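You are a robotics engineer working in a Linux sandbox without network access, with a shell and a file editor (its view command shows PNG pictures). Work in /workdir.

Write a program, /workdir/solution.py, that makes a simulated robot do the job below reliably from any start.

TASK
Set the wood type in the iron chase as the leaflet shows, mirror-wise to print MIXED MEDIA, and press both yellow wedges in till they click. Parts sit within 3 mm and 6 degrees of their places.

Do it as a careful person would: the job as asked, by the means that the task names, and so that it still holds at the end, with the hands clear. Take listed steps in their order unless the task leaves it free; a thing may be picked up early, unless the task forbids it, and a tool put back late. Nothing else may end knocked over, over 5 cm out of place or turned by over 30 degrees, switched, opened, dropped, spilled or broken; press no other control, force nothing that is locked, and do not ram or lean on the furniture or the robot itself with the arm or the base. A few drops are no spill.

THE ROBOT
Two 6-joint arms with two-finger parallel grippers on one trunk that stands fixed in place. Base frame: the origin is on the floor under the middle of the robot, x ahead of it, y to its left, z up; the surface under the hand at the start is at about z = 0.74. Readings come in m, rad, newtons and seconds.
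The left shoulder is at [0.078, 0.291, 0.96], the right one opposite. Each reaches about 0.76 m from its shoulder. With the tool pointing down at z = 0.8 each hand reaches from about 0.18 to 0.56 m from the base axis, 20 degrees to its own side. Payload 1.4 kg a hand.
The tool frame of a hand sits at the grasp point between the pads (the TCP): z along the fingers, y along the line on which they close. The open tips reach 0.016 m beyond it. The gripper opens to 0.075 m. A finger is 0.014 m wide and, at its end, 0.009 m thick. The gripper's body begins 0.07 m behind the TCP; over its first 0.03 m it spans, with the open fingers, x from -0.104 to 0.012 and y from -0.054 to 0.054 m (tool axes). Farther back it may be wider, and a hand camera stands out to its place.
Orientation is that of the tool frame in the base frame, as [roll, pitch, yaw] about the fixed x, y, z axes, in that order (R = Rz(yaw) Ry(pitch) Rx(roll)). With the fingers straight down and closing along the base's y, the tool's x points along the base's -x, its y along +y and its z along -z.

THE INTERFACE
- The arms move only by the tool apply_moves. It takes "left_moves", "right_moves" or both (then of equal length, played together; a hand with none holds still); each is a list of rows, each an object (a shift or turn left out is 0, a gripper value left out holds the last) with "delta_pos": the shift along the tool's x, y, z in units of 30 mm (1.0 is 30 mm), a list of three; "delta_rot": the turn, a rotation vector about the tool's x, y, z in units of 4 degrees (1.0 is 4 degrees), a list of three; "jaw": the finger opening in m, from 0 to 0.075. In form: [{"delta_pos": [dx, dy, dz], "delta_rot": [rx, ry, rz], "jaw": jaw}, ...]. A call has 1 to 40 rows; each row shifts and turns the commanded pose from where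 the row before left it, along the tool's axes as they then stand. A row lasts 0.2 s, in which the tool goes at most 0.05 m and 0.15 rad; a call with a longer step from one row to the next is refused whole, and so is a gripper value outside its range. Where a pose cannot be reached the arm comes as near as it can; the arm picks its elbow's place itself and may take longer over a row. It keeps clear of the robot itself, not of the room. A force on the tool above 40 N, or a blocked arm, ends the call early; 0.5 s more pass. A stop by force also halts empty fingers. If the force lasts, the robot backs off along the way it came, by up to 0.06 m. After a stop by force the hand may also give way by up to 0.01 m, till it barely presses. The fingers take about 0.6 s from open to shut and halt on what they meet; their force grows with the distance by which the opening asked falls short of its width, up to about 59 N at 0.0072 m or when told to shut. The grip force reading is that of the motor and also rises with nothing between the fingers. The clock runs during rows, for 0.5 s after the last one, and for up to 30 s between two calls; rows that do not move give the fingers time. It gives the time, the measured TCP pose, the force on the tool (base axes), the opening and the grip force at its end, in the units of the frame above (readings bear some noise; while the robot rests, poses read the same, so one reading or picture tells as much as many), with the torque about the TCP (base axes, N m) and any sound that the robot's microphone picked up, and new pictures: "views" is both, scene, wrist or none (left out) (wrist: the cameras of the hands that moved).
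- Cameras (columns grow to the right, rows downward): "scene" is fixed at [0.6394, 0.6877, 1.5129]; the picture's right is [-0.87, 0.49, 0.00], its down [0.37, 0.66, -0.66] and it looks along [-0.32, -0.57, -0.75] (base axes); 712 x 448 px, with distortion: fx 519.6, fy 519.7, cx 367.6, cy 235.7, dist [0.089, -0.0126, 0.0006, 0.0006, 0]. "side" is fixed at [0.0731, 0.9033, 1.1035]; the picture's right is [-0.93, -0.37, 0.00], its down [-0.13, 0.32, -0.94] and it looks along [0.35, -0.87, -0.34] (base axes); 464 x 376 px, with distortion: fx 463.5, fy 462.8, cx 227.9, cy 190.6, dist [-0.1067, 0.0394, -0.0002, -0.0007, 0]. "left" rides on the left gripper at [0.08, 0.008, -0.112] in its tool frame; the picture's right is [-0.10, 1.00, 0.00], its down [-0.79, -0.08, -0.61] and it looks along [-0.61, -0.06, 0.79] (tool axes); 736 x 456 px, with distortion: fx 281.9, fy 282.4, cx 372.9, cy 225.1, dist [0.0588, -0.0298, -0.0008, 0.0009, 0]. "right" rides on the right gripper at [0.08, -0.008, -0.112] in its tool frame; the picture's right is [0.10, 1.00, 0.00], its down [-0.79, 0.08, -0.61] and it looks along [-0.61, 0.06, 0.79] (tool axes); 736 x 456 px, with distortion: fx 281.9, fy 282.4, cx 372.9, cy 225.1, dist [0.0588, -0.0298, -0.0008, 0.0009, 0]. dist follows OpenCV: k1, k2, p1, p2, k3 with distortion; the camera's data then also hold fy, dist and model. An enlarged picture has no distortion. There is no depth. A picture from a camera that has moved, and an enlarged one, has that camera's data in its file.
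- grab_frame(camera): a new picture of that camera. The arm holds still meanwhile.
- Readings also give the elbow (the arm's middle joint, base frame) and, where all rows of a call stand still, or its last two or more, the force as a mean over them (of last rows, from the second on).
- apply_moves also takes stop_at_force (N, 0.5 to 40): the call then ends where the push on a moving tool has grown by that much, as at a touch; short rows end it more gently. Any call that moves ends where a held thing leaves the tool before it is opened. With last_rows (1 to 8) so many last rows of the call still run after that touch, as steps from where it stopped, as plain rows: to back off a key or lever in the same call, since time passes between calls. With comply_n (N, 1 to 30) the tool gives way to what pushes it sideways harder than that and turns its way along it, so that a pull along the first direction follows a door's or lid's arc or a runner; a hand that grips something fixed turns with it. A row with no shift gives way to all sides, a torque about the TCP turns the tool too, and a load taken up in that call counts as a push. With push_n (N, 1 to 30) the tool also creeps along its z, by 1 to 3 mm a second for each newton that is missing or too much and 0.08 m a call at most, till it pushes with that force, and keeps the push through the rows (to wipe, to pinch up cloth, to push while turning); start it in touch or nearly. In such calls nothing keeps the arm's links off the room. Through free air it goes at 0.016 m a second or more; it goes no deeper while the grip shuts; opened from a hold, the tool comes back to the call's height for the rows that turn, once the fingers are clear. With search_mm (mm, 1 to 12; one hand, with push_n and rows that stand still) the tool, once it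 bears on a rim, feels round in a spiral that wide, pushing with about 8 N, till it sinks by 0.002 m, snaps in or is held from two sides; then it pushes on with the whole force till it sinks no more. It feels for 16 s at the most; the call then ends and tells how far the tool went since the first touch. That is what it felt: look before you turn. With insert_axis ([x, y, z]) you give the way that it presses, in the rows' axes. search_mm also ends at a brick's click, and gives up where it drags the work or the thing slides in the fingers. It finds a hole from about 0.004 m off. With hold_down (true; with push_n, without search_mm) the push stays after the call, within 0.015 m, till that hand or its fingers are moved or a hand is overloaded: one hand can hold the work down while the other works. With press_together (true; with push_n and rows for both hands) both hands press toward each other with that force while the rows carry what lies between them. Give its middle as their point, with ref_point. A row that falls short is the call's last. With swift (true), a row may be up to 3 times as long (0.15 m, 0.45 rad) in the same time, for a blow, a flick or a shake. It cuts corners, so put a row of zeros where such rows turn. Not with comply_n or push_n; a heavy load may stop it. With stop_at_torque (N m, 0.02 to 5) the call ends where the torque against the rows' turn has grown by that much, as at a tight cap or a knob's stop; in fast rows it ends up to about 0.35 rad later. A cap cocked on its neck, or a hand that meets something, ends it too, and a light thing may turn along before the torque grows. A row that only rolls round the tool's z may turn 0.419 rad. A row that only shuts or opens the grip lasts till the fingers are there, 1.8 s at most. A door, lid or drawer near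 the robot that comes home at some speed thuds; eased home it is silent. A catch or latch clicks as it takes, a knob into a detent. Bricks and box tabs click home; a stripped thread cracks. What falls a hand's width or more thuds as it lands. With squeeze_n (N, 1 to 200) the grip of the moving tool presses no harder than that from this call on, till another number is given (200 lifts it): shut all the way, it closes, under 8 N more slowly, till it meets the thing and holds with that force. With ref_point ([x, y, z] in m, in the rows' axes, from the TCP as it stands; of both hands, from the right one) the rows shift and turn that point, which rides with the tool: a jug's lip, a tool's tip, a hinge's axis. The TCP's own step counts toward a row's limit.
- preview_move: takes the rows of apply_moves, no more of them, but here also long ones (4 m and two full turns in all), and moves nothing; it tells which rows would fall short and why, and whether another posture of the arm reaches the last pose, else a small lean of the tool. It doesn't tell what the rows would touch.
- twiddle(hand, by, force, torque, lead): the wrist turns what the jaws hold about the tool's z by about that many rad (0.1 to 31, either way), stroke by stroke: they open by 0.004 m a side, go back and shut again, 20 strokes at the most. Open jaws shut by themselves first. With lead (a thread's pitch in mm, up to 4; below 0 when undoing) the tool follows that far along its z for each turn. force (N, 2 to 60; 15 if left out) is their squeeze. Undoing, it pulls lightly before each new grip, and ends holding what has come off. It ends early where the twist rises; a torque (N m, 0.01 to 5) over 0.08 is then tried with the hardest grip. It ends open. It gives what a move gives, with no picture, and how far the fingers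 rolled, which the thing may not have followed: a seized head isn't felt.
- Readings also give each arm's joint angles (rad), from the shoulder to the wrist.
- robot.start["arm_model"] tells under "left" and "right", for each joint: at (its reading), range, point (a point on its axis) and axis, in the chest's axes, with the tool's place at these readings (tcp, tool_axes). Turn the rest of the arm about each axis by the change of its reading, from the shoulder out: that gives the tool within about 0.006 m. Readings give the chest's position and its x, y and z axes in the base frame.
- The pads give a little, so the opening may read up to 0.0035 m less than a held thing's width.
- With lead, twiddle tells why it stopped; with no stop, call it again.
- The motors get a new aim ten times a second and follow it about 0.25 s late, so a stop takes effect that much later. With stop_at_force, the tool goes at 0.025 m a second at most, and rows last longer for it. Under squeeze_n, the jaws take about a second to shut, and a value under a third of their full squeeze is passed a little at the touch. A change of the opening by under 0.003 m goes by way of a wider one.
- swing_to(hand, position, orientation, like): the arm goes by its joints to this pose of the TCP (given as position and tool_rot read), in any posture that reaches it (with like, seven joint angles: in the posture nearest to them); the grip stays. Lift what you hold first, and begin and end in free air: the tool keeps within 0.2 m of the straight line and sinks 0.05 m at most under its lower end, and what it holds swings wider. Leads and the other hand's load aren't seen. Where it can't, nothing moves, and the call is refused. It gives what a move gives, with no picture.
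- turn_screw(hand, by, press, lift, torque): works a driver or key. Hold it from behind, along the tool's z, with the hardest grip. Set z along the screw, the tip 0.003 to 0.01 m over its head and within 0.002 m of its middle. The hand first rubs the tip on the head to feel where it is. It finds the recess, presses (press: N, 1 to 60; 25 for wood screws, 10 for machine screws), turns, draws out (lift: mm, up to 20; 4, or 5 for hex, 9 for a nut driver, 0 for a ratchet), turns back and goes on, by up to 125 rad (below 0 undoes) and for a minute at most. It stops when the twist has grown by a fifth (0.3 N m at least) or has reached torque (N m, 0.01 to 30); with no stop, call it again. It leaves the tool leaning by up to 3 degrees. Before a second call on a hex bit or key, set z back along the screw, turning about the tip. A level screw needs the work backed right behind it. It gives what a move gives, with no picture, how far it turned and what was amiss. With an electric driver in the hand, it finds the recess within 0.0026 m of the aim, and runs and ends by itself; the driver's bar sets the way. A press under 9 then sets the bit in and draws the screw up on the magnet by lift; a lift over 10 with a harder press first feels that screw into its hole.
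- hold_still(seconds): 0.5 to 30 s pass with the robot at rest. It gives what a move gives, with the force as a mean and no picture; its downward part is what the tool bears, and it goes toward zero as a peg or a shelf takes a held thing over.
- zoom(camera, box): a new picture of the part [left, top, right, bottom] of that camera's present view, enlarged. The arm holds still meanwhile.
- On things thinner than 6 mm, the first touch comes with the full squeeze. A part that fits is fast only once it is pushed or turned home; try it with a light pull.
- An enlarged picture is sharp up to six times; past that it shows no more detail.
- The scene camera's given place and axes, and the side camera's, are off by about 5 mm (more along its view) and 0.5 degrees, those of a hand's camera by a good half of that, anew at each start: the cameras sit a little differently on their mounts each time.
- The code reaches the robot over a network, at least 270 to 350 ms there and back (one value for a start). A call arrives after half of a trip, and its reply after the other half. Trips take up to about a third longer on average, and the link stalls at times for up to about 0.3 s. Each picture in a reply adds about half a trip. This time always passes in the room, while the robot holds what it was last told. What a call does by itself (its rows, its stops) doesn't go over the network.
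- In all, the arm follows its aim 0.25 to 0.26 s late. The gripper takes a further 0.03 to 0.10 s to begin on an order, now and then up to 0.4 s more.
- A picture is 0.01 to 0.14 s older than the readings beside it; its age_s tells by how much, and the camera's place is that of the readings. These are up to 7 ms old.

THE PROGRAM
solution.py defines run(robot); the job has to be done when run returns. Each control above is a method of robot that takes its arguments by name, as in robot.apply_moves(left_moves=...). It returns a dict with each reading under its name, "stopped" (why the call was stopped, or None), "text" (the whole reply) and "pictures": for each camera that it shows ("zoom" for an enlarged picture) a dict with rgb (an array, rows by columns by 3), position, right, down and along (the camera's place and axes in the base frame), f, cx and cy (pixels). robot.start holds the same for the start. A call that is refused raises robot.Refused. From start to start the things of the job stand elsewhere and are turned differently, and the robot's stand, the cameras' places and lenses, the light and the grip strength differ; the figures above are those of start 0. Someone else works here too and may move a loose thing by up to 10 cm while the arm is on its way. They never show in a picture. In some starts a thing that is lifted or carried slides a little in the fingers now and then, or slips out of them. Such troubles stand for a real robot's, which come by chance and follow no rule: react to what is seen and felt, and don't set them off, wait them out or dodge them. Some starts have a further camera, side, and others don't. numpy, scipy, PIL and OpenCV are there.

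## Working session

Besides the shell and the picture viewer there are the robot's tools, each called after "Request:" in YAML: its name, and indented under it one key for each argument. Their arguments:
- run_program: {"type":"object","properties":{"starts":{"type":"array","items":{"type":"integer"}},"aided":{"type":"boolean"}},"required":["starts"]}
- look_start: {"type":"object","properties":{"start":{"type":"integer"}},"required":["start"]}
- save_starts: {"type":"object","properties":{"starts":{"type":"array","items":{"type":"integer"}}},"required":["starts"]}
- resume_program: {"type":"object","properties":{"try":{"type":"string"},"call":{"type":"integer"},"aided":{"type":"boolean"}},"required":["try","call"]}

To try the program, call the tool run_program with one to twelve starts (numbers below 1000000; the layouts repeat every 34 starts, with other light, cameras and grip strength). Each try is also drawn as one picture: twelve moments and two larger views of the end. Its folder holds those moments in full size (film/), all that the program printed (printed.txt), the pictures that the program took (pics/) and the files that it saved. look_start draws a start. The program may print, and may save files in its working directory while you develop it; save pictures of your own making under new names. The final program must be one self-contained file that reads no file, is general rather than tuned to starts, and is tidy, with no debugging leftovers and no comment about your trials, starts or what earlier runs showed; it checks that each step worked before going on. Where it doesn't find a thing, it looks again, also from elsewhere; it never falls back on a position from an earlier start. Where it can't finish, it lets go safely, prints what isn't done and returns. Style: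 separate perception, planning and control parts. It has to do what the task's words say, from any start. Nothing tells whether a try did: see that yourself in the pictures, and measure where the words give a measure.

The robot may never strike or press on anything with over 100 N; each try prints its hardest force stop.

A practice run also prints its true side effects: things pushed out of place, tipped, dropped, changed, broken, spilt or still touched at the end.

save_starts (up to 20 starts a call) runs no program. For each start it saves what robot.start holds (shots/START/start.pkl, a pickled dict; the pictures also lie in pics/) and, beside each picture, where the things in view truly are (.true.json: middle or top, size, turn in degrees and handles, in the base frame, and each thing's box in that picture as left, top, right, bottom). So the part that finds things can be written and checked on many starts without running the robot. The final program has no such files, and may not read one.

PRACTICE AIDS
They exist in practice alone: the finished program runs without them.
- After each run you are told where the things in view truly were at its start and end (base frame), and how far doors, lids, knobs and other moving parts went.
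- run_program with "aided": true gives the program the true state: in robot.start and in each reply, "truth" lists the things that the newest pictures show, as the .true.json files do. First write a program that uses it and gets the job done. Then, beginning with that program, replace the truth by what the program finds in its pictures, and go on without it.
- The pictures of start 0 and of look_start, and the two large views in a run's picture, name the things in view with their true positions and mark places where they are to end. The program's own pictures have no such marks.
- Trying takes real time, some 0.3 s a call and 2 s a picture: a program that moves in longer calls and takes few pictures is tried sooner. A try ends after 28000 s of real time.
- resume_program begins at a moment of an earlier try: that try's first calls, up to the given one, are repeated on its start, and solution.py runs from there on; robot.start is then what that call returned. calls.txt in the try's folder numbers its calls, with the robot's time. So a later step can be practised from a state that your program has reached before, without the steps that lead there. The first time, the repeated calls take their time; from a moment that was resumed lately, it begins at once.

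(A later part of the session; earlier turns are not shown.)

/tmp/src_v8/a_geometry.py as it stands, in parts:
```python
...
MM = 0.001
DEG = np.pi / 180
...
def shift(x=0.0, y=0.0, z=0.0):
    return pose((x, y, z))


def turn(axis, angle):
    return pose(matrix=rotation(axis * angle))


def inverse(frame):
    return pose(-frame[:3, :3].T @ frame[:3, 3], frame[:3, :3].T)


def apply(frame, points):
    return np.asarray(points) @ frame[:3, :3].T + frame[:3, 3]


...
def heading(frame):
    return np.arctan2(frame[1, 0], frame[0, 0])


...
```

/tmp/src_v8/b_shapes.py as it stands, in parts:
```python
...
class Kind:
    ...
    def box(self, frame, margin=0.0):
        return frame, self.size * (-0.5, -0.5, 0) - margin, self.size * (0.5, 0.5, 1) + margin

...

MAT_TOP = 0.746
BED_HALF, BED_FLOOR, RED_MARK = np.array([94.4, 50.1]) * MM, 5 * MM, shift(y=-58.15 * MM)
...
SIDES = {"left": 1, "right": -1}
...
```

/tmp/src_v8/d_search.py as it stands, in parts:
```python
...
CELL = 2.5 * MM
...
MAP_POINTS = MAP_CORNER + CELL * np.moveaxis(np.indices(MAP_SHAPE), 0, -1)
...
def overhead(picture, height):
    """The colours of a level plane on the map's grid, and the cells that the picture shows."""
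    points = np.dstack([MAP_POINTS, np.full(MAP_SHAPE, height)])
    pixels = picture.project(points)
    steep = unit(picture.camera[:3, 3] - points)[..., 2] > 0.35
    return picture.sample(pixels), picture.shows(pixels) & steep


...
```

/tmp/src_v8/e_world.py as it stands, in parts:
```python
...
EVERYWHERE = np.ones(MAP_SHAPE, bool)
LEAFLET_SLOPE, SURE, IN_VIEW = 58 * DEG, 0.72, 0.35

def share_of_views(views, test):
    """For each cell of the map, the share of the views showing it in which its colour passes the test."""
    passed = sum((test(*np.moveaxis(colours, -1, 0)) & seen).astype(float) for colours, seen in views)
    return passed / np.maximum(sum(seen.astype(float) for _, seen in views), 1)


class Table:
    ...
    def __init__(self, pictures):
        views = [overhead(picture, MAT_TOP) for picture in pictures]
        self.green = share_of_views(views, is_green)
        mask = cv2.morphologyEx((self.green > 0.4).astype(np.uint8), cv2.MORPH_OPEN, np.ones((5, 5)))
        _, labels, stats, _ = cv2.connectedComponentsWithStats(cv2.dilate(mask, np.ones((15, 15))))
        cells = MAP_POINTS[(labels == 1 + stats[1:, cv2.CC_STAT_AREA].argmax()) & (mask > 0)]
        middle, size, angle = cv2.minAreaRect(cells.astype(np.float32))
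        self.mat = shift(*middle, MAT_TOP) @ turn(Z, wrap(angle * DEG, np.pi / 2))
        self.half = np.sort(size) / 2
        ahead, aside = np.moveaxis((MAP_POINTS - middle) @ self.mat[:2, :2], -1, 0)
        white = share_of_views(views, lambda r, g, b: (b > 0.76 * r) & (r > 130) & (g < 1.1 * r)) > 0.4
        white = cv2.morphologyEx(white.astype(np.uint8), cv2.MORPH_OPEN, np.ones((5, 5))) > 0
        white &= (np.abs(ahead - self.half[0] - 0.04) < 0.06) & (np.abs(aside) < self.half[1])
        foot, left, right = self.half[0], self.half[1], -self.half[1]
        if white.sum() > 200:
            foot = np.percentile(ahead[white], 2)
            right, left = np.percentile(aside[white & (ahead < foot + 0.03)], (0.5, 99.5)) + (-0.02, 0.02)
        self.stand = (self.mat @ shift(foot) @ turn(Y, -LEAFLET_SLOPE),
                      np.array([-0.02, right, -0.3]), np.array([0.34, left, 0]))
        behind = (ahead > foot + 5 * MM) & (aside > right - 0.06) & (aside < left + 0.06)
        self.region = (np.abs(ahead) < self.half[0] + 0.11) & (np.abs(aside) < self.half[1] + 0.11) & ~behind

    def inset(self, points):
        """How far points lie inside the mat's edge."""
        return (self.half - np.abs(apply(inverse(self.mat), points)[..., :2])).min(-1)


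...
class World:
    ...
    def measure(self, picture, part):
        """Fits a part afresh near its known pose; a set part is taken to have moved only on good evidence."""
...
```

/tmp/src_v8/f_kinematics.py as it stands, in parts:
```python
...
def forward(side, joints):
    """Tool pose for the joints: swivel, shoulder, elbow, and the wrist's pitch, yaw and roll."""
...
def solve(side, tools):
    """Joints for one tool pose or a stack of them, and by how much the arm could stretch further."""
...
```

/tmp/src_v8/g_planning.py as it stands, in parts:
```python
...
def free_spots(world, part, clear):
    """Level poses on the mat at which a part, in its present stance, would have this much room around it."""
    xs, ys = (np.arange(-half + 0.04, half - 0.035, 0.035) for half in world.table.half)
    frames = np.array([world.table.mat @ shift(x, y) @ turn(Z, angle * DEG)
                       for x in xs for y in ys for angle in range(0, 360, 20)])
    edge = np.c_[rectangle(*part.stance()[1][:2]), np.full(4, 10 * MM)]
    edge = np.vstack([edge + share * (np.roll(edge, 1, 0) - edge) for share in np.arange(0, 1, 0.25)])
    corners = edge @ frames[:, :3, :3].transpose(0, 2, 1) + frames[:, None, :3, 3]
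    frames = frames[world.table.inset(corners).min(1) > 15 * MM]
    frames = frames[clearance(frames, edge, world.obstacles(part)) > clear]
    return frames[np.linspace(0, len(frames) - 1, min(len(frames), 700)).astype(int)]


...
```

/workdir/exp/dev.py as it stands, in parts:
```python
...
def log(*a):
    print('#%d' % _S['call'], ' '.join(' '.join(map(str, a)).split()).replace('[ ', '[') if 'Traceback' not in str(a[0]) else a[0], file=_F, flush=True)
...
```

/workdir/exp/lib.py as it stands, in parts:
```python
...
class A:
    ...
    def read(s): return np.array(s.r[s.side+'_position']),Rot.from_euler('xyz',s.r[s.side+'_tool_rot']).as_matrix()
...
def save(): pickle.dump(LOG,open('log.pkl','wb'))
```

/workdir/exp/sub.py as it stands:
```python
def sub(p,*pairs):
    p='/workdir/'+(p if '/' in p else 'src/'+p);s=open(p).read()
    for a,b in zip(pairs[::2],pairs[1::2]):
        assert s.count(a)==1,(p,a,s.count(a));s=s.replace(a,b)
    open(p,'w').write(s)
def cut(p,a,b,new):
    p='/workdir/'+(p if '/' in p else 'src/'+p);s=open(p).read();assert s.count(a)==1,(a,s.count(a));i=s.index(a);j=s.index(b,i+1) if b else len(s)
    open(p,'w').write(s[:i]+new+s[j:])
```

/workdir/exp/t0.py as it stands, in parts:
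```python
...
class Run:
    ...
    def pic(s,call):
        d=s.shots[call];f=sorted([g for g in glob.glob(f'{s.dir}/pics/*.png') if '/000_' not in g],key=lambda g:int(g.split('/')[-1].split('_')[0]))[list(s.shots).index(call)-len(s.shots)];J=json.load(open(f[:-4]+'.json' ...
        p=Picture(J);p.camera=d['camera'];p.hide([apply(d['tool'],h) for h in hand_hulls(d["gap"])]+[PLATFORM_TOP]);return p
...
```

```bash
cd /workdir; cat > /tmp/v4.py <<'E'
exec(open('/workdir/exp/t0.py').read())
import os
for d in sorted(glob.glob('/workdir/runs/0[12-9]*')):
    if not os.path.exists(d+'/shots.pkl'): continue
    try: R=Run(os.path.basename(d));t=R.table;t.mat
    except Exception as e: continue
    if int(os.path.basename(d)[:3])<19: continue
    c=[k for k,s in R.shots.items() if s['chase'] is not None]
    ch=R.shots[c[min(3,len(c)-1)]]['chase']
    print(os.path.basename(d),'half',t.half*1e3,'mat',t.mat[:2,3]*1e3,round(heading(t.mat)/DEG,1),'chase in mat',apply(inverse(t.mat),ch[:3,3])[:2]*1e3,'stand',apply(inverse(t.mat),t.stand[0][:3,3])[:1]*1e3,t.stand[1][1].round(3),t.stand[2][1].round(3))
E
python3 /tmp/v4.py
```

```text
019_start1 half [156.6 390.2] mat [437.   56.3] 0.5 chase in mat [-55.2  -1.6] stand [168.9] -0.233 0.234
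019_start10 half [157.  391.1] mat [537.8  39.6] -2.1 chase in mat [-52.2   1. ] stand [167.2] -0.228 0.238
019_start16 half [157.1 392.8] mat [488.8  13.2] 1.7 chase in mat [-54.8   0.1] stand [169.8] -0.254 0.198
019_start17 half [155.2 391.1] mat [534.6  55.2] 0.8 chase in mat [-53.1   1.6] stand [170.1] -0.23 0.237
019_start19 half [156.2 392.9] mat [544.4  75.7] -2.6 chase in mat [-55.6   0.3] stand [174.] -0.224 0.243
019_start6 half [158.3 393.2] mat [489.4  -9.8] -1.3 chase in mat [-55.2   0.2] stand [171.5] -0.268 0.189
020_start2 half [155.  388.5] mat [482.9 -43.6] -1.4 chase in mat [-53.3  -2.8] stand [174.6] -0.252 0.211
020_start7 half [158.2 387.8] mat [494.7  88.4] -2.7 chase in mat [25.5  2.6] stand [174.6] -0.234 0.234
020_start8 half [160.2 393. ] mat [396.2  86. ] -2.4 chase in mat [-53.7   0.3] stand [164.2] -0.227 0.235
025_start11 half [158.3 390.9] mat [454.1  98.5] -0.3 chase in mat [-57.3  -3.9] stand [155.6] -0.23 0.229
025_start12 half [157.2 392.1] mat [446.1  50.9] 1.1 chase in mat [-56.    0.1] stand [146.6] -0.222 0.199
025_start13 half [157.8 391.7] mat [487.7  41.4] -1.2 chase in mat [-53.1   1.2] stand [170.] -0.222 0.238
025_start2 half [155.1 389. ] mat [483. -44.] -1.3 chase in mat [-52.3  -1.9] stand [174.] -0.249 0.209
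025_start7 half [157.4 389. ] mat [495.8  87.4] -2.7 chase in mat [24.9  3.1] stand [173.9] -0.232 0.234
025_start8 half [159.6 392.7] mat [395.1  86.1] -2.3 chase in mat [-52.9   0.6] stand [165.4] -0.227 0.236
026_start13 half [158.  391.7] mat [487.7  41.2] -1.1 chase in mat [-52.9   1.5] stand [170.8] -0.22 0.242
026_start15 half [158.3 387.9] mat [489.4 -35. ] 4.4 chase in mat [-66.8 -20.3] stand [184.3] -0.176 0.29
026_start37 half [156.4 387.7] mat [384.7  15.3] 1.1 chase in mat [-87.8 -15.6] stand [180.7] -0.214 0.243
026_start38 half [154.7 385.6] mat [483.3  65.4] 2.2 chase in mat [-69.1 -46.3] stand [171.7] -0.238 0.233
026_start39 half [160.5 397. ] mat [448.   52.6] 0.8 chase in mat [-57.6   4.8] stand [156.5] -0.215 0.218
026_start43 half [159.  391.5] mat [381.  -37.9] 2.3 chase in mat [-55.4  -3. ] stand [166.2] -0.233 0.231
026_start48 half [157.5 392.2] mat [440.8   2.3] 0.3 chase in mat [-86.6   3.6] stand [168.5] -0.236 0.232
026_start52 half [157.5 390. ] mat [522.5 155. ] 0.0 chase in mat [-54.1  -1.7] stand [180.] -0.28 0.185
027_start34 half [155.8 389.4] mat [436.8  61.6] 2.1 chase in mat [-51.7   9.4] stand [159.] -0.228 0.225
027_start35 half [157.2 392.1] mat [437.2  55. ] 0.8 chase in mat [-56.9  -1.8] stand [166.6] -0.23 0.235
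027_start36 half [157.9 392.5] mat [485.  -48.1] -1.1 chase in mat [-55.2   0.5] stand [174.1] -0.25 0.222
027_start40 half [156.7 393. ] mat [489. -10.] -1.2 chase in mat [-55.8   0.8] stand [173.1] -0.271 0.189
027_start41 half [157.  390.1] mat [494.9  91.5] -2.2 chase in mat [25.   1.7] stand [172.1] -0.234 0.233
027_start42 half [157.5 390.1] mat [392.1  84.5] -2.2 chase in mat [-50.8   2.1] stand [164.7] -0.227 0.236
027_start44 half [155.1 389.7] mat [536.1  37.7] -1.8 chase in mat [-52.7   1. ] stand [171.6] -0.229 0.236
027_start45 half [156.3 390. ] mat [451.3  97.5] 0.0 chase in mat [-55.3  -3.6] stand [156.2] -0.227 0.23
028_start41 half [175.  427.5] mat [510.  142.5] 0.0 chase in mat [ 26.5 -30. ] stand [167.5] -0.255 0.19
029_start42 half [162.1 391.8] mat [394.   86.1] -2.2 chase in mat [-51.8   7.6] stand [163.7] -0.229 0.234
030_start41 half [175.  426.2] mat [510.  143.7] 0.0 chase in mat [ 26.7 -32.6] stand [167.5] -0.256 0.191
031_start41 half [175.  426.2] mat [510.  143.7] 0.0 chase in mat [ 26.7 -31.3] stand [170.] -0.257 0.202
032_start46 half [157.5 393.7] mat [444.7  50.1] 0.4 chase in mat [-55.5  -0.2] stand [151.1] -0.227 0.206
032_start47 half [156.6 393.8] mat [486.5  39.5] -0.3 chase in mat [-52.1   3.8] stand [173.5] -0.221 0.237
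032_start49 half [158.6 390.3] mat [489.3 -33. ] 3.8 chase in mat [-66.1 -21.8] stand [184.4] -0.176 0.293
032_start50 half [157.3 391.3] mat [488.   14.5] 1.8 chase in mat [-50.9   1.8] stand [170.6] -0.258 0.199
032_start51 half [155.2 392.3] mat [534.2  58.4] 1.0 chase in mat [-52.3  -0.3] stand [166.8] -0.224 0.236
032_start53 half [156.7 394.1] mat [543.8  76. ] -2.5 chase in mat [-55.7   2.6] stand [171.5] -0.223 0.247
034_start21 half [155.6 241.4] mat [492.6 -22.4] 3.2 chase in mat [-51.8 145.7] stand [172.1] -0.085 0.26
```

```bash
cd /workdir; cat > /tmp/v5.py <<'E'
exec(open('/workdir/exp/t0.py').read())
import os
def survey_pics(name):
    """whole-view pictures of the survey, with the calibrated camera poses"""
    R=Run(name);cs=list(R.shots);fs=sorted([g for g in glob.glob(f'{R.dir}/pics/*.png') if '/000_' not in g],key=lambda g:int(g.split('/')[-1].split('_')[0]))[-len(cs):]
    L=[l for l in open(R.dir+'/log.txt') if 'calibrate ->' in l][1]
    import re
    off=dict(zip(SIDES,[np.array(a.split(),float)*DEG for a in re.findall(r'\[([^\]]*)\]',L)]))
    P=[]
    for c,f in zip(cs,fs):
        if 'zoom' in f or R.shots[c]['chase'] is not None: continue
        d=R.shots[c];p=R.pic(c);mount=inverse(d['tool'])@d['camera'];j=solve(d['side'],d['tool'])[0]
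        p.camera=forward(d['side'],j+off[d['side']])@mount;P.append(p)
    return R,P
if __name__=='__main__':
    rows=[]
    for name in sys.argv[1:]:
        R,P=survey_pics(name);V=[overhead(p,MAT_TOP) for p in P]
        ims=[(c*s[...,None])[::-1,::-1].astype(np.uint8) for c,s in V[:4]]
        g=share_of_views(V,is_green)[::-1,::-1];ims+=[np.dstack([(g*255).astype(np.uint8)]*3)]
        ims+=[np.zeros_like(ims[0])]
        rows+=[np.hstack(ims[:3]),np.hstack(ims[3:])]
    Image.fromarray(np.vstack(rows)).save('/tmp/v5.png')
E
python3 /tmp/v5.py 034_start21
```

```text
(no output)
```

View /tmp/v5.png

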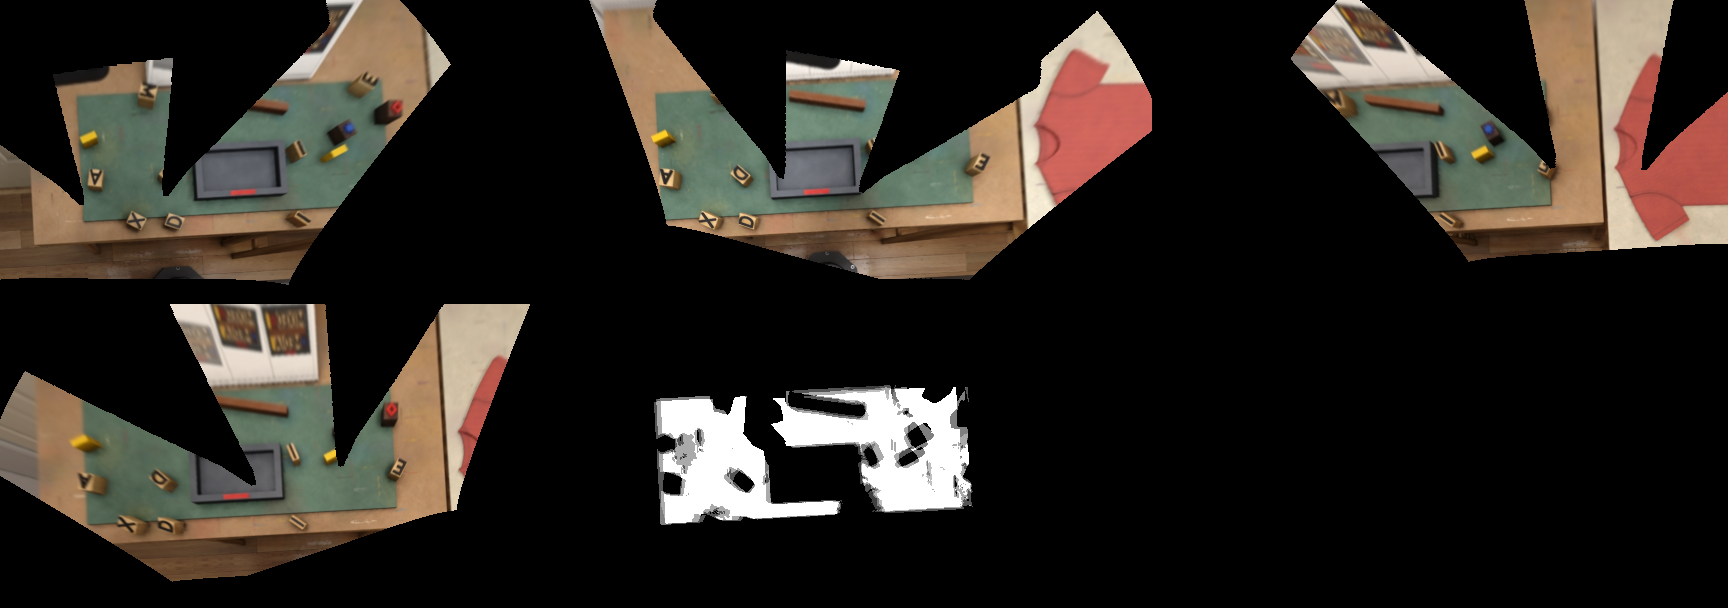

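```bash
cd /workdir; grep -n 'table.half\|self.half\|\.green\|share_of_views\|is_green' src/*.py exp/dev.py exp/t_plan.py exp/dry.py | cut -c1-170; python3 - <<'E'
exec(open('/workdir/exp/sub.py').read())
sub('src/b_shapes.py','MAT_TOP = 0.746','MAT_TOP, MAT_HALF = 0.746, np.array([0.156, 0.39])')
cut('src/e_world.py','def share_of_views(views, test):','        white = cv2.morphologyEx(white','''def mean_of_views(views, measure):
    """For each cell of the map, the mean measure of its colour in the views that show it."""
    total = sum(measure(*np.moveaxis(colours, -1, 0)) * seen.astype(np.float32) for colours, seen in views)
    return total / np.maximum(sum(seen.astype(np.float32) for _, seen in views), 1)


def find_mat(views):
    """The pose in which a rectangle of the mat's size covers the most green and the least of other colours."""
    green = mean_of_views(views, lambda r, g, b: np.clip(20 * (g - r) / (g + r + 20), -1, 1))
    around, options = CELL * (np.moveaxis(np.indices((241, 361)), 0, -1) - (120, 180)), []
    for way in (turn(Z, angle * DEG) for angle in np.arange(-20, 20, 0.5)):
        inside = (np.abs(around @ way[:2, :2]) < MAT_HALF).all(-1).astype(np.float32)
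        cover = cv2.filter2D(green, -1, inside, borderType=cv2.BORDER_CONSTANT)
        options.append((cover.max(), shift(*MAP_POINTS.reshape(-1, 2)[cover.argmax()], MAT_TOP) @ way))
    return max(options, key=lambda option: option[0])[1]


class Table:
    """The mat, with its x axis toward the leaflet, and the leaflet's leaning stand as a box."""

    def __init__(self, pictures):
        views = [overhead(picture, MAT_TOP) for picture in pictures]
        self.mat = find_mat(views)
        ahead, aside = np.moveaxis((MAP_POINTS - self.mat[:2, 3]) @ self.mat[:2, :2], -1, 0)
        white = mean_of_views(views, lambda r, g, b: (b > 0.76 * r) & (r > 130) & (g < 1.1 * r)) > 0.4
''')
s=open('src/e_world.py').read().replace('self.half','MAT_HALF');open('src/e_world.py','w').write(s)
sub('src/g_planning.py','world.table.half','MAT_HALF')
E
sed -n 1,55p src/e_world.py; cat exp/sub.py
```

```text
src/d_search.py:97:def is_green(red, green, blue):
src/d_search.py:118:    return kind.outline.stencil is None or (is_green(*colours.T) & (colours[:, 1] > 55)).sum() <= 0.12 * len(colours)
src/e_world.py:11:def share_of_views(views, test):
src/e_world.py:22:        self.green = share_of_views(views, is_green)
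src/e_world.py:23:        mask = cv2.morphologyEx((self.green > 0.4).astype(np.uint8), cv2.MORPH_OPEN, np.ones((5, 5)))
src/e_world.py:28:        self.half = np.sort(size) / 2
src/e_world.py:30:        white = share_of_views(views, lambda r, g, b: (b > 0.76 * r) & (r > 130) & (g < 1.1 * r)) > 0.4
src/e_world.py:32:        white &= (np.abs(ahead - self.half[0] - 0.04) < 0.06) & (np.abs(aside) < self.half[1])
src/e_world.py:33:        foot, left, right = self.half[0], self.half[1], -self.half[1]
src/e_world.py:40:        self.region = (np.abs(ahead) < self.half[0] + 0.11) & (np.abs(aside) < self.half[1] + 0.11) & ~behind
src/e_world.py:44:        return (self.half - np.abs(apply(inverse(self.mat), points)[..., :2])).min(-1)
src/g_planning.py:262:    xs, ys = (np.arange(-half + 0.04, half - 0.035, 0.035) for half in world.table.half)


# ======================================================================================
# Perception: the table and what lies on it
# ======================================================================================

EVERYWHERE = np.ones(MAP_SHAPE, bool)
LEAFLET_SLOPE, SURE, IN_VIEW = 58 * DEG, 0.72, 0.35


def mean_of_views(views, measure):
    """For each cell of the map, the mean measure of its colour in the views that show it."""
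    total = sum(measure(*np.moveaxis(colours, -1, 0)) * seen.astype(np.float32) for colours, seen in views)
    return total / np.maximum(sum(seen.astype(np.float32) for _, seen in views), 1)


def find_mat(views):
    """The pose in which a rectangle of the mat's size covers the most green and the least of other colours."""
    green = mean_of_views(views, lambda r, g, b: np.clip(20 * (g - r) / (g + r + 20), -1, 1))
    around, options = CELL * (np.moveaxis(np.indices((241, 361)), 0, -1) - (120, 180)), []
    for way in (turn(Z, angle * DEG) for angle in np.arange(-20, 20, 0.5)):
        inside = (np.abs(around @ way[:2, :2]) < MAT_HALF).all(-1).astype(np.float32)
        cover = cv2.filter2D(green, -1, inside, borderType=cv2.BORDER_CONSTANT)
        options.append((cover.max(), shift(*MAP_POINTS.reshape(-1, 2)[cover.argmax()], MAT_TOP) @ way))
    return max(options, key=lambda option: option[0])[1]


class Table:
    """The mat, with its x axis toward the leaflet, and the leaflet's leaning stand as a box."""

    def __init__(self, pictures):
        views = [overhead(picture, MAT_TOP) for picture in pictures]
        self.mat = find_mat(views)
        ahead, aside = np.moveaxis((MAP_POINTS - self.mat[:2, 3]) @ self.mat[:2, :2], -1, 0)
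        white = mean_of_views(views, lambda r, g, b: (b > 0.76 * r) & (r > 130) & (g < 1.1 * r)) > 0.4
        white = cv2.morphologyEx(white.astype(np.uint8), cv2.MORPH_OPEN, np.ones((5, 5))) > 0
        white &= (np.abs(ahead - MAT_HALF[0] - 0.04) < 0.06) & (np.abs(aside) < MAT_HALF[1])
        foot, left, right = MAT_HALF[0], MAT_HALF[1], -MAT_HALF[1]
        if white.sum() > 200:
            foot = np.percentile(ahead[white], 2)
            right, left = np.percentile(aside[white & (ahead < foot + 0.03)], (0.5, 99.5)) + (-0.02, 0.02)
        self.stand = (self.mat @ shift(foot) @ turn(Y, -LEAFLET_SLOPE),
                      np.array([-0.02, right, -0.3]), np.array([0.34, left, 0]))
        behind = (ahead > foot + 5 * MM) & (aside > right - 0.06) & (aside < left + 0.06)
        self.region = (np.abs(ahead) < MAT_HALF[0] + 0.11) & (np.abs(aside) < MAT_HALF[1] + 0.11) & ~behind

    def inset(self, points):
        """How far points lie inside the mat's edge."""
        return (MAT_HALF - np.abs(apply(inverse(self.mat), points)[..., :2])).min(-1)


@dataclass(eq=False)
class Part:
    """A part, where it was last seen and how well, and the place that it has taken."""
    kind: Kind
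def sub(p,*pairs):
    p='/workdir/'+(p if '/' in p else 'src/'+p);s=open(p).read()
    for a,b in zip(pairs[::2],pairs[1::2]):
        assert s.count(a)==1,(p,a,s.count(a));s=s.replace(a,b)
    open(p,'w').write(s)
def cut(p,a,b,new):
    p='/workdir/'+(p if '/' in p else 'src/'+p);s=open(p).read();assert s.count(a)==1,(a,s.count(a));i=s.index(a);j=s.index(b,i+1) if b else len(s)
    open(p,'w').write(s[:i]+new+s[j:])
```

```bash
cd /workdir; export OMP_NUM_THREADS=1 OPENBLAS_NUM_THREADS=1; cat > /tmp/v6.py <<'E'
__name__='x'
exec(open('/tmp/v5.py').read())
for d in sorted(glob.glob('/workdir/runs/0[1-9]*')):
    n=os.path.basename(d)
    if not os.path.exists(d+'/shots.pkl') or int(n[:3]) not in (19,20,25,26,27,32,34): continue
    R,P=survey_pics(n);old=R.table;out=[]
    V=[overhead(p,MAT_TOP) for p in P]
    ahead, aside = np.moveaxis((MAP_POINTS - old.mat[:2, 3]) @ old.mat[:2, :2], -1, 0)
    foot=apply(inverse(old.mat),old.stand[0][:3,3])[0]
    rat=[]
    for c,s in V:
        m=s&(ahead>foot+.003)&(ahead<foot+.03)&(aside>old.stand[1][1]+.03)&(aside<old.stand[2][1]-.03)
        w=s&(np.abs(ahead)<.15)&(np.abs(aside)>.41)&(np.abs(aside)<.45)
        if m.sum()>100 and w.sum()>100: rat.append('%.2f/%d|%.2f'%(np.median(c[m][:,2]/c[m][:,0]),np.median(c[m][:,0]),np.median(c[w][:,2]/c[w][:,0])))
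    for cast in ((1,1,1),(1.07,1,.92),(.93,1,1.08)):
        Q=[copy.copy(p) for p in P]
        for q in Q: q.rgb=np.minimum(q.rgb*np.float32(cast),255)
        t0=time.time();t=Table(Q);e=inverse(old.mat)@t.mat
        out.append('(%3.0f %4.0f %4.1f| %3.0f %4.0f %4.0f)'%(*e[:2,3]*1e3,heading(e)/DEG,(apply(inverse(old.mat),t.stand[0][:3,3])[0]-foot)*1e3,(t.stand[1][1]+e[1,3]-old.stand[1][1])*1e3,(t.stand[2][1]+e[1,3]-old.stand[2][1])*1e3))
    print(n[4:].ljust(8),*out,' '.join(rat[:4]))
print(time.time()-t0)
E
python3 /tmp/v6.py
```

```text
Traceback (most recent call last):
  File "/tmp/v6.py", line 18, in <module>
    t0=time.time();t=Table(Q);e=inverse(old.mat)@t.mat
                     ~~~~~^^^
  File "<string>", line 36, in __init__
cv2.error: OpenCV(4.12.0) :-1: error: (-5:Bad argument) in function 'morphologyEx'
> Overload resolution failed:
>  - src is not a numpy array, neither a scalar
>  - Expected Ptr<cv::UMat> for argument 'src'
```

```bash
cd /workdir; export OMP_NUM_THREADS=1 OPENBLAS_NUM_THREADS=1; sed -i 's/R,P=survey_pics(n);old=R.table;out=\[\]/R,P=survey_pics(n);old=R.table;out=[]\n    if len(P)<4: print(n,len(P));continue/' /tmp/v6.py; python3 /tmp/v6.py
```

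```text
019_start1 0
019_start10 0
019_start16 0
019_start17 0
019_start19 0
019_start6 0
020_start2 0
020_start7 0
020_start8 0
025_start11 0
025_start12 0
025_start13 0
025_start2 0
025_start7 0
025_start8 0
start13  ( -3   -1  0.1|  -1   -0   -2) ( -3   -1  0.1|   1   -0   -2) ( -0   -1  0.1|  -1   -3    0) 0.99/220|0.61 0.98/183|0.61 0.95/206|0.59 0.94/205|0.58
start15  (  1   -0 -0.9|  -0   10    8) ( -2    0 -0.9|   3    8    8) (  0   -3 -0.9|  -1  -33   10) 0.99/226|0.61 0.99/205|0.61 0.91/234|0.58 0.91/207|0.56
start37  (  0   -0 -0.1|  -0   -2    0) (  0   -0 -0.1|   3  -80    0) (  0   -0 -0.1|  -2   -2   -0) 0.92/227|0.56 0.92/225|0.58 0.90/252|0.57 0.88/243|0.54
start38  (  2   -0  0.3|   2   -3   -1) (  2   -0  0.3|   9   -4    0) (  2   -0  0.3|   1   -5    1) 0.89/217|0.55 0.88/210|0.55 0.89/224|0.56 0.89/223|0.55
start39  ( -3    2  0.2|   0   -3   -1) ( -3    2  0.2|   2   -1   -1) ( -0    2 -0.3|  -1   -2    1) 0.92/198|0.57 0.84/143|0.58 0.94/243|0.59 0.85/149|0.58
start43  ( -1   -2  0.2|   1    0   -1) ( -1   -2  0.2|   0    0   -1) ( -1   -2  0.2|  -6 -176   -3) 1.02/217|0.64 1.02/199|0.65 1.00/193|0.65 1.00/199|0.62
start48  ( -3   -5  0.2|  -1   -1   -6) ( -3   -2  0.2|  -0    2   -8) ( -3   -5  0.2|  -3  -48   -5) 1.00/192|0.61 1.00/198|0.64 0.93/217|0.59 0.92/211|0.58
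start52  (  0   -5  0.0|   0    2    2) (  0   -5  0.0|   2    0   22) (  0   -5  0.0|  -3    0    2) 0.87/205|0.54 0.85/28|0.55 0.91/240|0.58 0.93/250|0.58
start34  (  1   -2 -0.1|   0    1    2) (  1   -2 -0.1|   0    3   -1) (  1   -2 -0.1|   1    0    4) 0.85/181|0.52 0.80/134|0.54 0.95/185|0.59 0.95/190|0.58
start35  ( -2   -0 -0.3|   0    1    1) ( -2   -0 -0.3|   2    1    1) ( -2   -0 -0.3|  -8 -176   -3) 1.00/254|0.61 1.00/253|0.63 0.98/205|0.65 0.98/215|0.63
start36  (  0    1 -0.4|   3    1    1) (  0    1 -0.4|   3    4   -1) (  0    1  0.1|   2   -3   -0) 0.98/205|0.59 0.98/189|0.61 1.00/198|0.63 1.00/173|0.62
start40  (  1    3  0.2|   0   -3   -1) (  1    3  0.2|  10   -3    2) (  1    3  0.2|  -2   -3   -1) 0.89/232|0.55 0.88/210|0.55 0.92/246|0.59 0.91/221|0.58
start41  (  0   -1  0.2|  -2   -1   17) (  0   -1  0.2| -32 -162    4) (  0   -1  0.2| -13 -175  149) 0.95/235|0.63 0.95/238|0.64 0.92/240|0.63 0.93/249|0.63
start42  (  0    3  0.2|  -1   -1    1) (  0    3  0.2| -26 -164  155) (  0    3  0.2|  -1   -1    1) 0.88/248|0.55 0.84/214|0.57 0.96/240|0.61 0.96/229|0.61
start44  (  1   -0 -0.2|   0    2    3) (  1    2 -0.2|  16   -6    4) (  1   -0  0.3|  -2   -4   -1) 0.89/216|0.56 0.89/218|0.56 0.87/222|0.55 0.84/36|0.55
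start45  ( -1    0 -0.5|  -1    4  -66) ( -1    0 -0.5|  17   -1 -103) (  1    0 -0.5|  -1    2  -68) 0.92/175|0.58 0.83/118|0.58 0.88/242|0.55 0.85/190|0.55
start46  ( -2   -0  0.1|   0   -2   -0) ( -2   -0  0.1|   0   -2   -0) ( -2   -0  0.1|  -0   -3   -0) 0.90/205|0.57 0.80/120|0.58 0.93/246|0.59 0.81/147|0.59
start47  ( -2    0 -0.7|  -2    2    2) ( -2    0 -0.7|  -0    5    1) ( -2    0 -0.7|  -2    2    5) 0.95/239|0.58 0.94/236|0.59 0.97/201|0.61 0.97/194|0.60
start49  (  1   -2 -0.3|  -0    4    3) (  1   -2 -0.3|   1    6    3) (  1   -2 -0.3|   1  -38    6) 0.96/221|0.60 0.96/195|0.60 0.97/209|0.62 0.97/173|0.60
start50  ( -0    3 -0.3|   1   -1    3) ( -0    3 -0.3|   3    1    3) ( -0    3 -0.3|   1   -3    6) 0.93/202|0.57 0.92/177|0.57 0.95/247|0.60 0.94/188|0.58
start51  (  1   -1 -0.0|  -1 -159    0) ( -2   -1 -0.0| -25 -157  -27) (  1   -1 -0.0|  -5 -164   -2) 0.90/224|0.57 0.89/185|0.57 0.98/228|0.63 0.98/200|0.62
start53  ( -1    1 -0.0|  -1    0    0) ( -1    4 -0.0|  -0    3   -2) ( -1    1 -0.0| -18 -167   -5) 0.99/211|0.63 0.98/227|0.62 0.93/235|0.59
start21  (  1  148 -0.2|  -5    4  121) (  1  148 -0.2|   7   -1  122) (  1  148 -0.2|  -3    2  120) 0.94/211|1.06 0.94/219|0.86 0.89/218|0.78 0.88/211|0.84
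0.9422318935394287
```

```bash
cd /workdir; export OMP_NUM_THREADS=1 OPENBLAS_NUM_THREADS=1; cat > /tmp/v7.py <<'E'
__name__='x'
exec(open('/tmp/v5.py').read())
rows=[]
for n in ('027_start45','032_start51','027_start41','034_start21','026_start52','026_start15'):
    R,P=survey_pics(n);V=[overhead(p,MAT_TOP) for p in P]
    col=np.dstack([mean_of_views(V,lambda *c:c[i]) for i in range(3)])
    w=mean_of_views(V,lambda r,g,b:np.clip(np.minimum((b/(r+1)-.72)/.1,(r-110)/40),-1,1))
    a=np.clip(col,0,255).astype(np.uint8)[::-1,::-1][20:230];b=np.dstack([((w+1)*127).astype(np.uint8)]*3)[::-1,::-1][20:230]
    rows.append(np.hstack([a,b]))
Image.fromarray(np.vstack(rows)).save('/tmp/v7.png')
E
python3 /tmp/v7.py
```

```text
(no output)
```

View /tmp/v7.png

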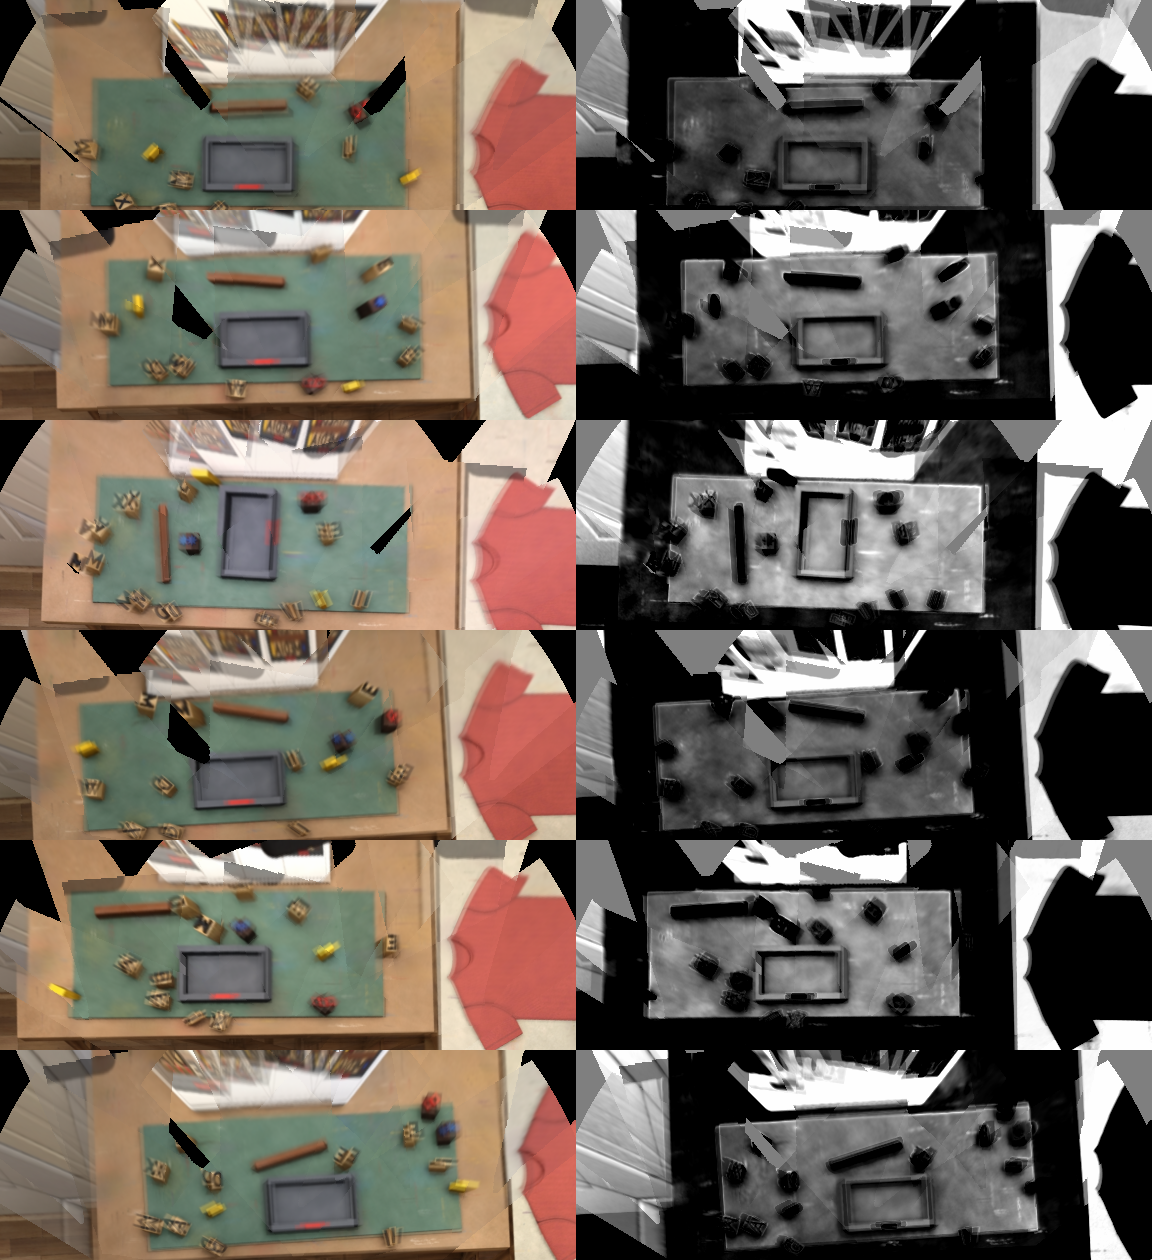

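```bash
cd /workdir; export OMP_NUM_THREADS=1 OPENBLAS_NUM_THREADS=1; python3 - <<'E'
exec(open('/workdir/exp/sub.py').read())
cut('src/e_world.py','def mean_of_views(views, measure):','    def inset(self, points):','''def mean_of_views(views, measure):
    """For each cell of the map, the mean vote (-1 to 1) on its colour in the views that show it."""
    votes = sum(np.clip(measure(*np.moveaxis(colours + 1, -1, 0)), -1, 1) * seen for colours, seen in views)
    return (votes / np.maximum(sum(seen.astype(int) for _, seen in views), 1)).astype(np.float32)


def greenness(red, green, _):
    return 20 * (green - red) / (green + red + 20)


def whiteness(red, green, blue):
    return np.min([(blue / red - 0.72) / 0.1, (1.12 - green / red) / 0.06, (red - 90) / 40], 0)


def best_match(votes, pattern, allowed):
    """The level pose, at an allowed cell, in which a pattern over its x and y agrees best with the votes."""
    around, options = CELL * (np.moveaxis(np.indices((241, 361)), 0, -1) - (120, 180)), []
    for way in (turn(Z, angle * DEG) for angle in np.arange(-15, 15, 0.5)):
        kernel = pattern(around @ way[:2, :2]).astype(np.float32)
        agreement = cv2.filter2D(votes, -1, kernel, borderType=cv2.BORDER_CONSTANT)[allowed]
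        options.append((agreement.max(), shift(*MAP_POINTS[allowed][agreement.argmax()], MAT_TOP) @ way))
    return max(options, key=lambda option: option[0])[1]


def map_in(frame):
    """The x and the y of the map's cells in a level frame."""
    return np.moveaxis((MAP_POINTS - frame[:2, 3]) @ frame[:2, :2], -1, 0)


class Table:
    """The mat, with its x axis toward the leaflet, the leaflet's leaning stand as a box, and where parts may lie."""

    def __init__(self, pictures):
        views = [overhead(picture, MAT_TOP) for picture in pictures]
        self.mat = best_match(mean_of_views(views, greenness), lambda at: (np.abs(at) < MAT_HALF).all(-1), EVERYWHERE)
        ahead, aside = map_in(self.mat)
        foot = best_match(mean_of_views(views, whiteness),
                          lambda at: (np.abs(at) < (0.025, LEAFLET_HALF)).all(-1) * np.sign(at[..., 0]),
                          (np.abs(ahead - MAT_HALF[0] - 0.02) < 0.06) & (np.abs(aside) < MAT_HALF[1] / 2))
        half = LEAFLET_HALF + 0.02
        self.stand = (foot @ turn(Y, -LEAFLET_SLOPE), np.array([-0.02, -half, -0.3]), np.array([0.34, half, 0]))
        beyond, across = map_in(foot)
        behind = (beyond > 5 * MM) & (np.abs(across) < half + 0.06)
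        self.region = (np.abs(ahead) < MAT_HALF[0] + 0.11) & (np.abs(aside) < MAT_HALF[1] + 0.11) & ~behind

''')
sub('src/e_world.py','LEAFLET_SLOPE, SURE, IN_VIEW = 58 * DEG, 0.72, 0.35','LEAFLET_HALF, LEAFLET_SLOPE = 0.213, 58 * DEG\nSURE, IN_VIEW = 0.72, 0.35')
E
cat > /tmp/v6.py <<'E'
__name__='x'
exec(open('/tmp/v5.py').read())
for d in sorted(glob.glob('/workdir/runs/0[1-9]*')):
    n=os.path.basename(d)
    if not os.path.exists(d+'/shots.pkl') or int(n[:3]) not in (26,27,32,34): continue
    R,P=survey_pics(n);old=R.table;out=[]
    of=old.stand[0]@turn(Y,LEAFLET_SLOPE)@shift(y=(old.stand[1][1]+old.stand[2][1])/2)
    for cast in ((1,1,1),(1.08,1,.9),(.92,1,1.1),(.7,.7,.7)):
        Q=[copy.copy(p) for p in P]
        for q in Q: q.rgb=np.minimum(q.rgb*np.float32(cast),255)
        t0=time.time();t=Table(Q);e=inverse(old.mat)@t.mat;f=inverse(of)@t.stand[0]@turn(Y,LEAFLET_SLOPE)
        out.append('(%2.0f %3.0f %4.1f| %3.0f %3.0f %4.1f)'%(*e[:2,3]*1e3,heading(e)/DEG,*f[:2,3]*1e3,heading(f)/DEG))
    print(n[9:].ljust(3),*out)
print(time.time()-t0)
E
python3 /tmp/v6.py
```

```text
13  (-3  -1  0.1|   4   1  0.1) (-3  -1  0.1|   6  -4  0.6) (-0  -1  0.1| -15 -174 -1.4) (-3  -1  0.1|   1  -4  0.6)
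15  ( 1  -0 -0.9|   2   4 -0.9) (-2   0 -0.9|   4   6 -1.4) ( 0  -3 -0.9| -35 -114 -1.4) ( 1  -0 -0.9|   2   4 -1.4)
37  ( 0  -0 -0.1|  -0  -6  1.4) ( 0  -0 -0.1|   5 -11  1.9) ( 0  -0 -0.1|  -3  -8  1.9) ( 0  -0 -0.1|  -0  -8  1.4)
38  ( 2  -0  0.3|  -0  -7  0.3) ( 2  -0  0.3|  10  -2  0.3) ( 2  -0  0.3| -15   4  0.3) ( 2  -0  0.3|  -0  -7  0.3)
39  (-3   2  0.2|   8 -36  5.2) (-3   2  0.2|  18 -26  4.7) (-0   2 -0.3|  -3 -106 -1.3) (-3   2  0.2|   8 -34  5.2)
43  (-1  -2  0.2|  -5   0 -0.3) (-1  -2  0.2|   1   5 -0.3) (-1  -2  0.2| -11 -167  0.7) (-1  -2  0.2|   0  -0 -0.8)
48  (-3  -5  0.2|  -2  -1  0.2) (-3  -2  0.2|   3   9 -1.3) (-3  -5  0.2| -14 -39 -1.8) (-3  -5  0.2|   1   1  0.2)
52  ( 0  -5  0.0|   2   0  0.5) ( 0  -5  0.0|   5   0  0.5) ( 0  -5  0.0| -25 -65 -0.5) ( 0  -5  0.0|   0   0  0.5)
34  ( 1  -2 -0.1|   6 -21  4.9) ( 1  -2 -0.1|  14 -11  2.4) ( 1  -2 -0.1|  -4 -21  0.4) ( 1  -2 -0.1|   9  -9  1.9)
35  (-2  -0 -0.3| -11   0  1.7) (-2  -0 -0.3|   6   0 -0.3) (-2  -0 -0.3| -11   3  0.2) (-2  -0 -0.3|   1   0  0.2)
36  ( 0   1 -0.4|  -1   8 -1.4) ( 0   1 -0.4|   4  -2  0.1) ( 0   1  0.1| -21 -162  0.1) ( 0   1 -0.4|   1   8 -1.4)
40  ( 1   3  0.2|   4   5 -0.8) ( 1   3  0.2|   9   5 -0.8) ( 1   3  0.2| -17  37  1.7) ( 1   3  0.2|   4   5 -0.8)
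41  ( 0  -1  0.2|   1   3 -0.8) ( 0  -1  0.2|  11  -1  0.2) ( 0  -1  0.2| -13 -162  0.2) ( 0  -1  0.2|   1   3 -0.8)
42  ( 0   3  0.2|   1 -12  3.7) ( 0   3  0.2|  13   1  1.2) ( 0   3  0.2|  -9  -0  1.2) ( 0   3  0.2|   1  -5  2.7)
44  ( 1  -0 -0.2|  -5   4 -1.2) ( 1   2 -0.2|  26 -30  7.3) ( 1  -0  0.3| -17 -29  0.3) ( 1  -0 -0.2|  -5   2 -1.2)
45  (-1   0 -0.5|   2  -6  5.0) (-1   0 -0.5|  15 -26  4.5) ( 1   0 -0.5|  -5 -94  1.0) (-1   0 -0.5|   2  -6  5.0)
46  (-2  -0  0.1|   4   2  5.6) (-2  -0  0.1|  16  -9  5.6) (-2  -0  0.1|  -7 -76  0.1) (-2  -0  0.1|   6 -13  5.6)
47  (-2   0 -0.7|  -3  -4 -0.2) (-2   0 -0.7|   2  -1 -0.2) (-2   0 -0.7| -18  21  1.3) (-2   0 -0.7|  -0  -1 -0.2)
49  ( 1  -2 -0.3|   1   5 -1.3) ( 1  -2 -0.3|   3   5 -0.8) ( 1  -2 -0.3| -32 -78 -2.3) ( 1  -2 -0.3|   3   5 -1.3)
50  (-0   3 -0.3|   3   9 -2.3) (-0   3 -0.3|   8   4 -0.8) (-0   3  0.2| -17 -140 -2.3) (-0   3 -0.3|   6   9 -2.3)
51  ( 1  -1 -0.0|  -6  -5  5.0) (-2  -1 -0.0|   9 -15  3.0) ( 1  -1 -0.0| -11  18  2.0) ( 1  -1 -0.0|  -1 -17  5.0)
53  (-1   1 -0.0|  -3  -1  0.5) (-1   4 -0.0|   4   2 -0.0) (-1   1 -0.0| -18 -189 -1.5) (-1   1 -0.0|  -3  -1  0.5)
21  ( 1 148 -0.2|  -6  61  1.8) ( 1 148 -0.2|   1  63  1.3) ( 1 148 -0.2| -15  41 -0.2) ( 1 148 -0.2|  -4  61  1.3)
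1.5196211338043213
```

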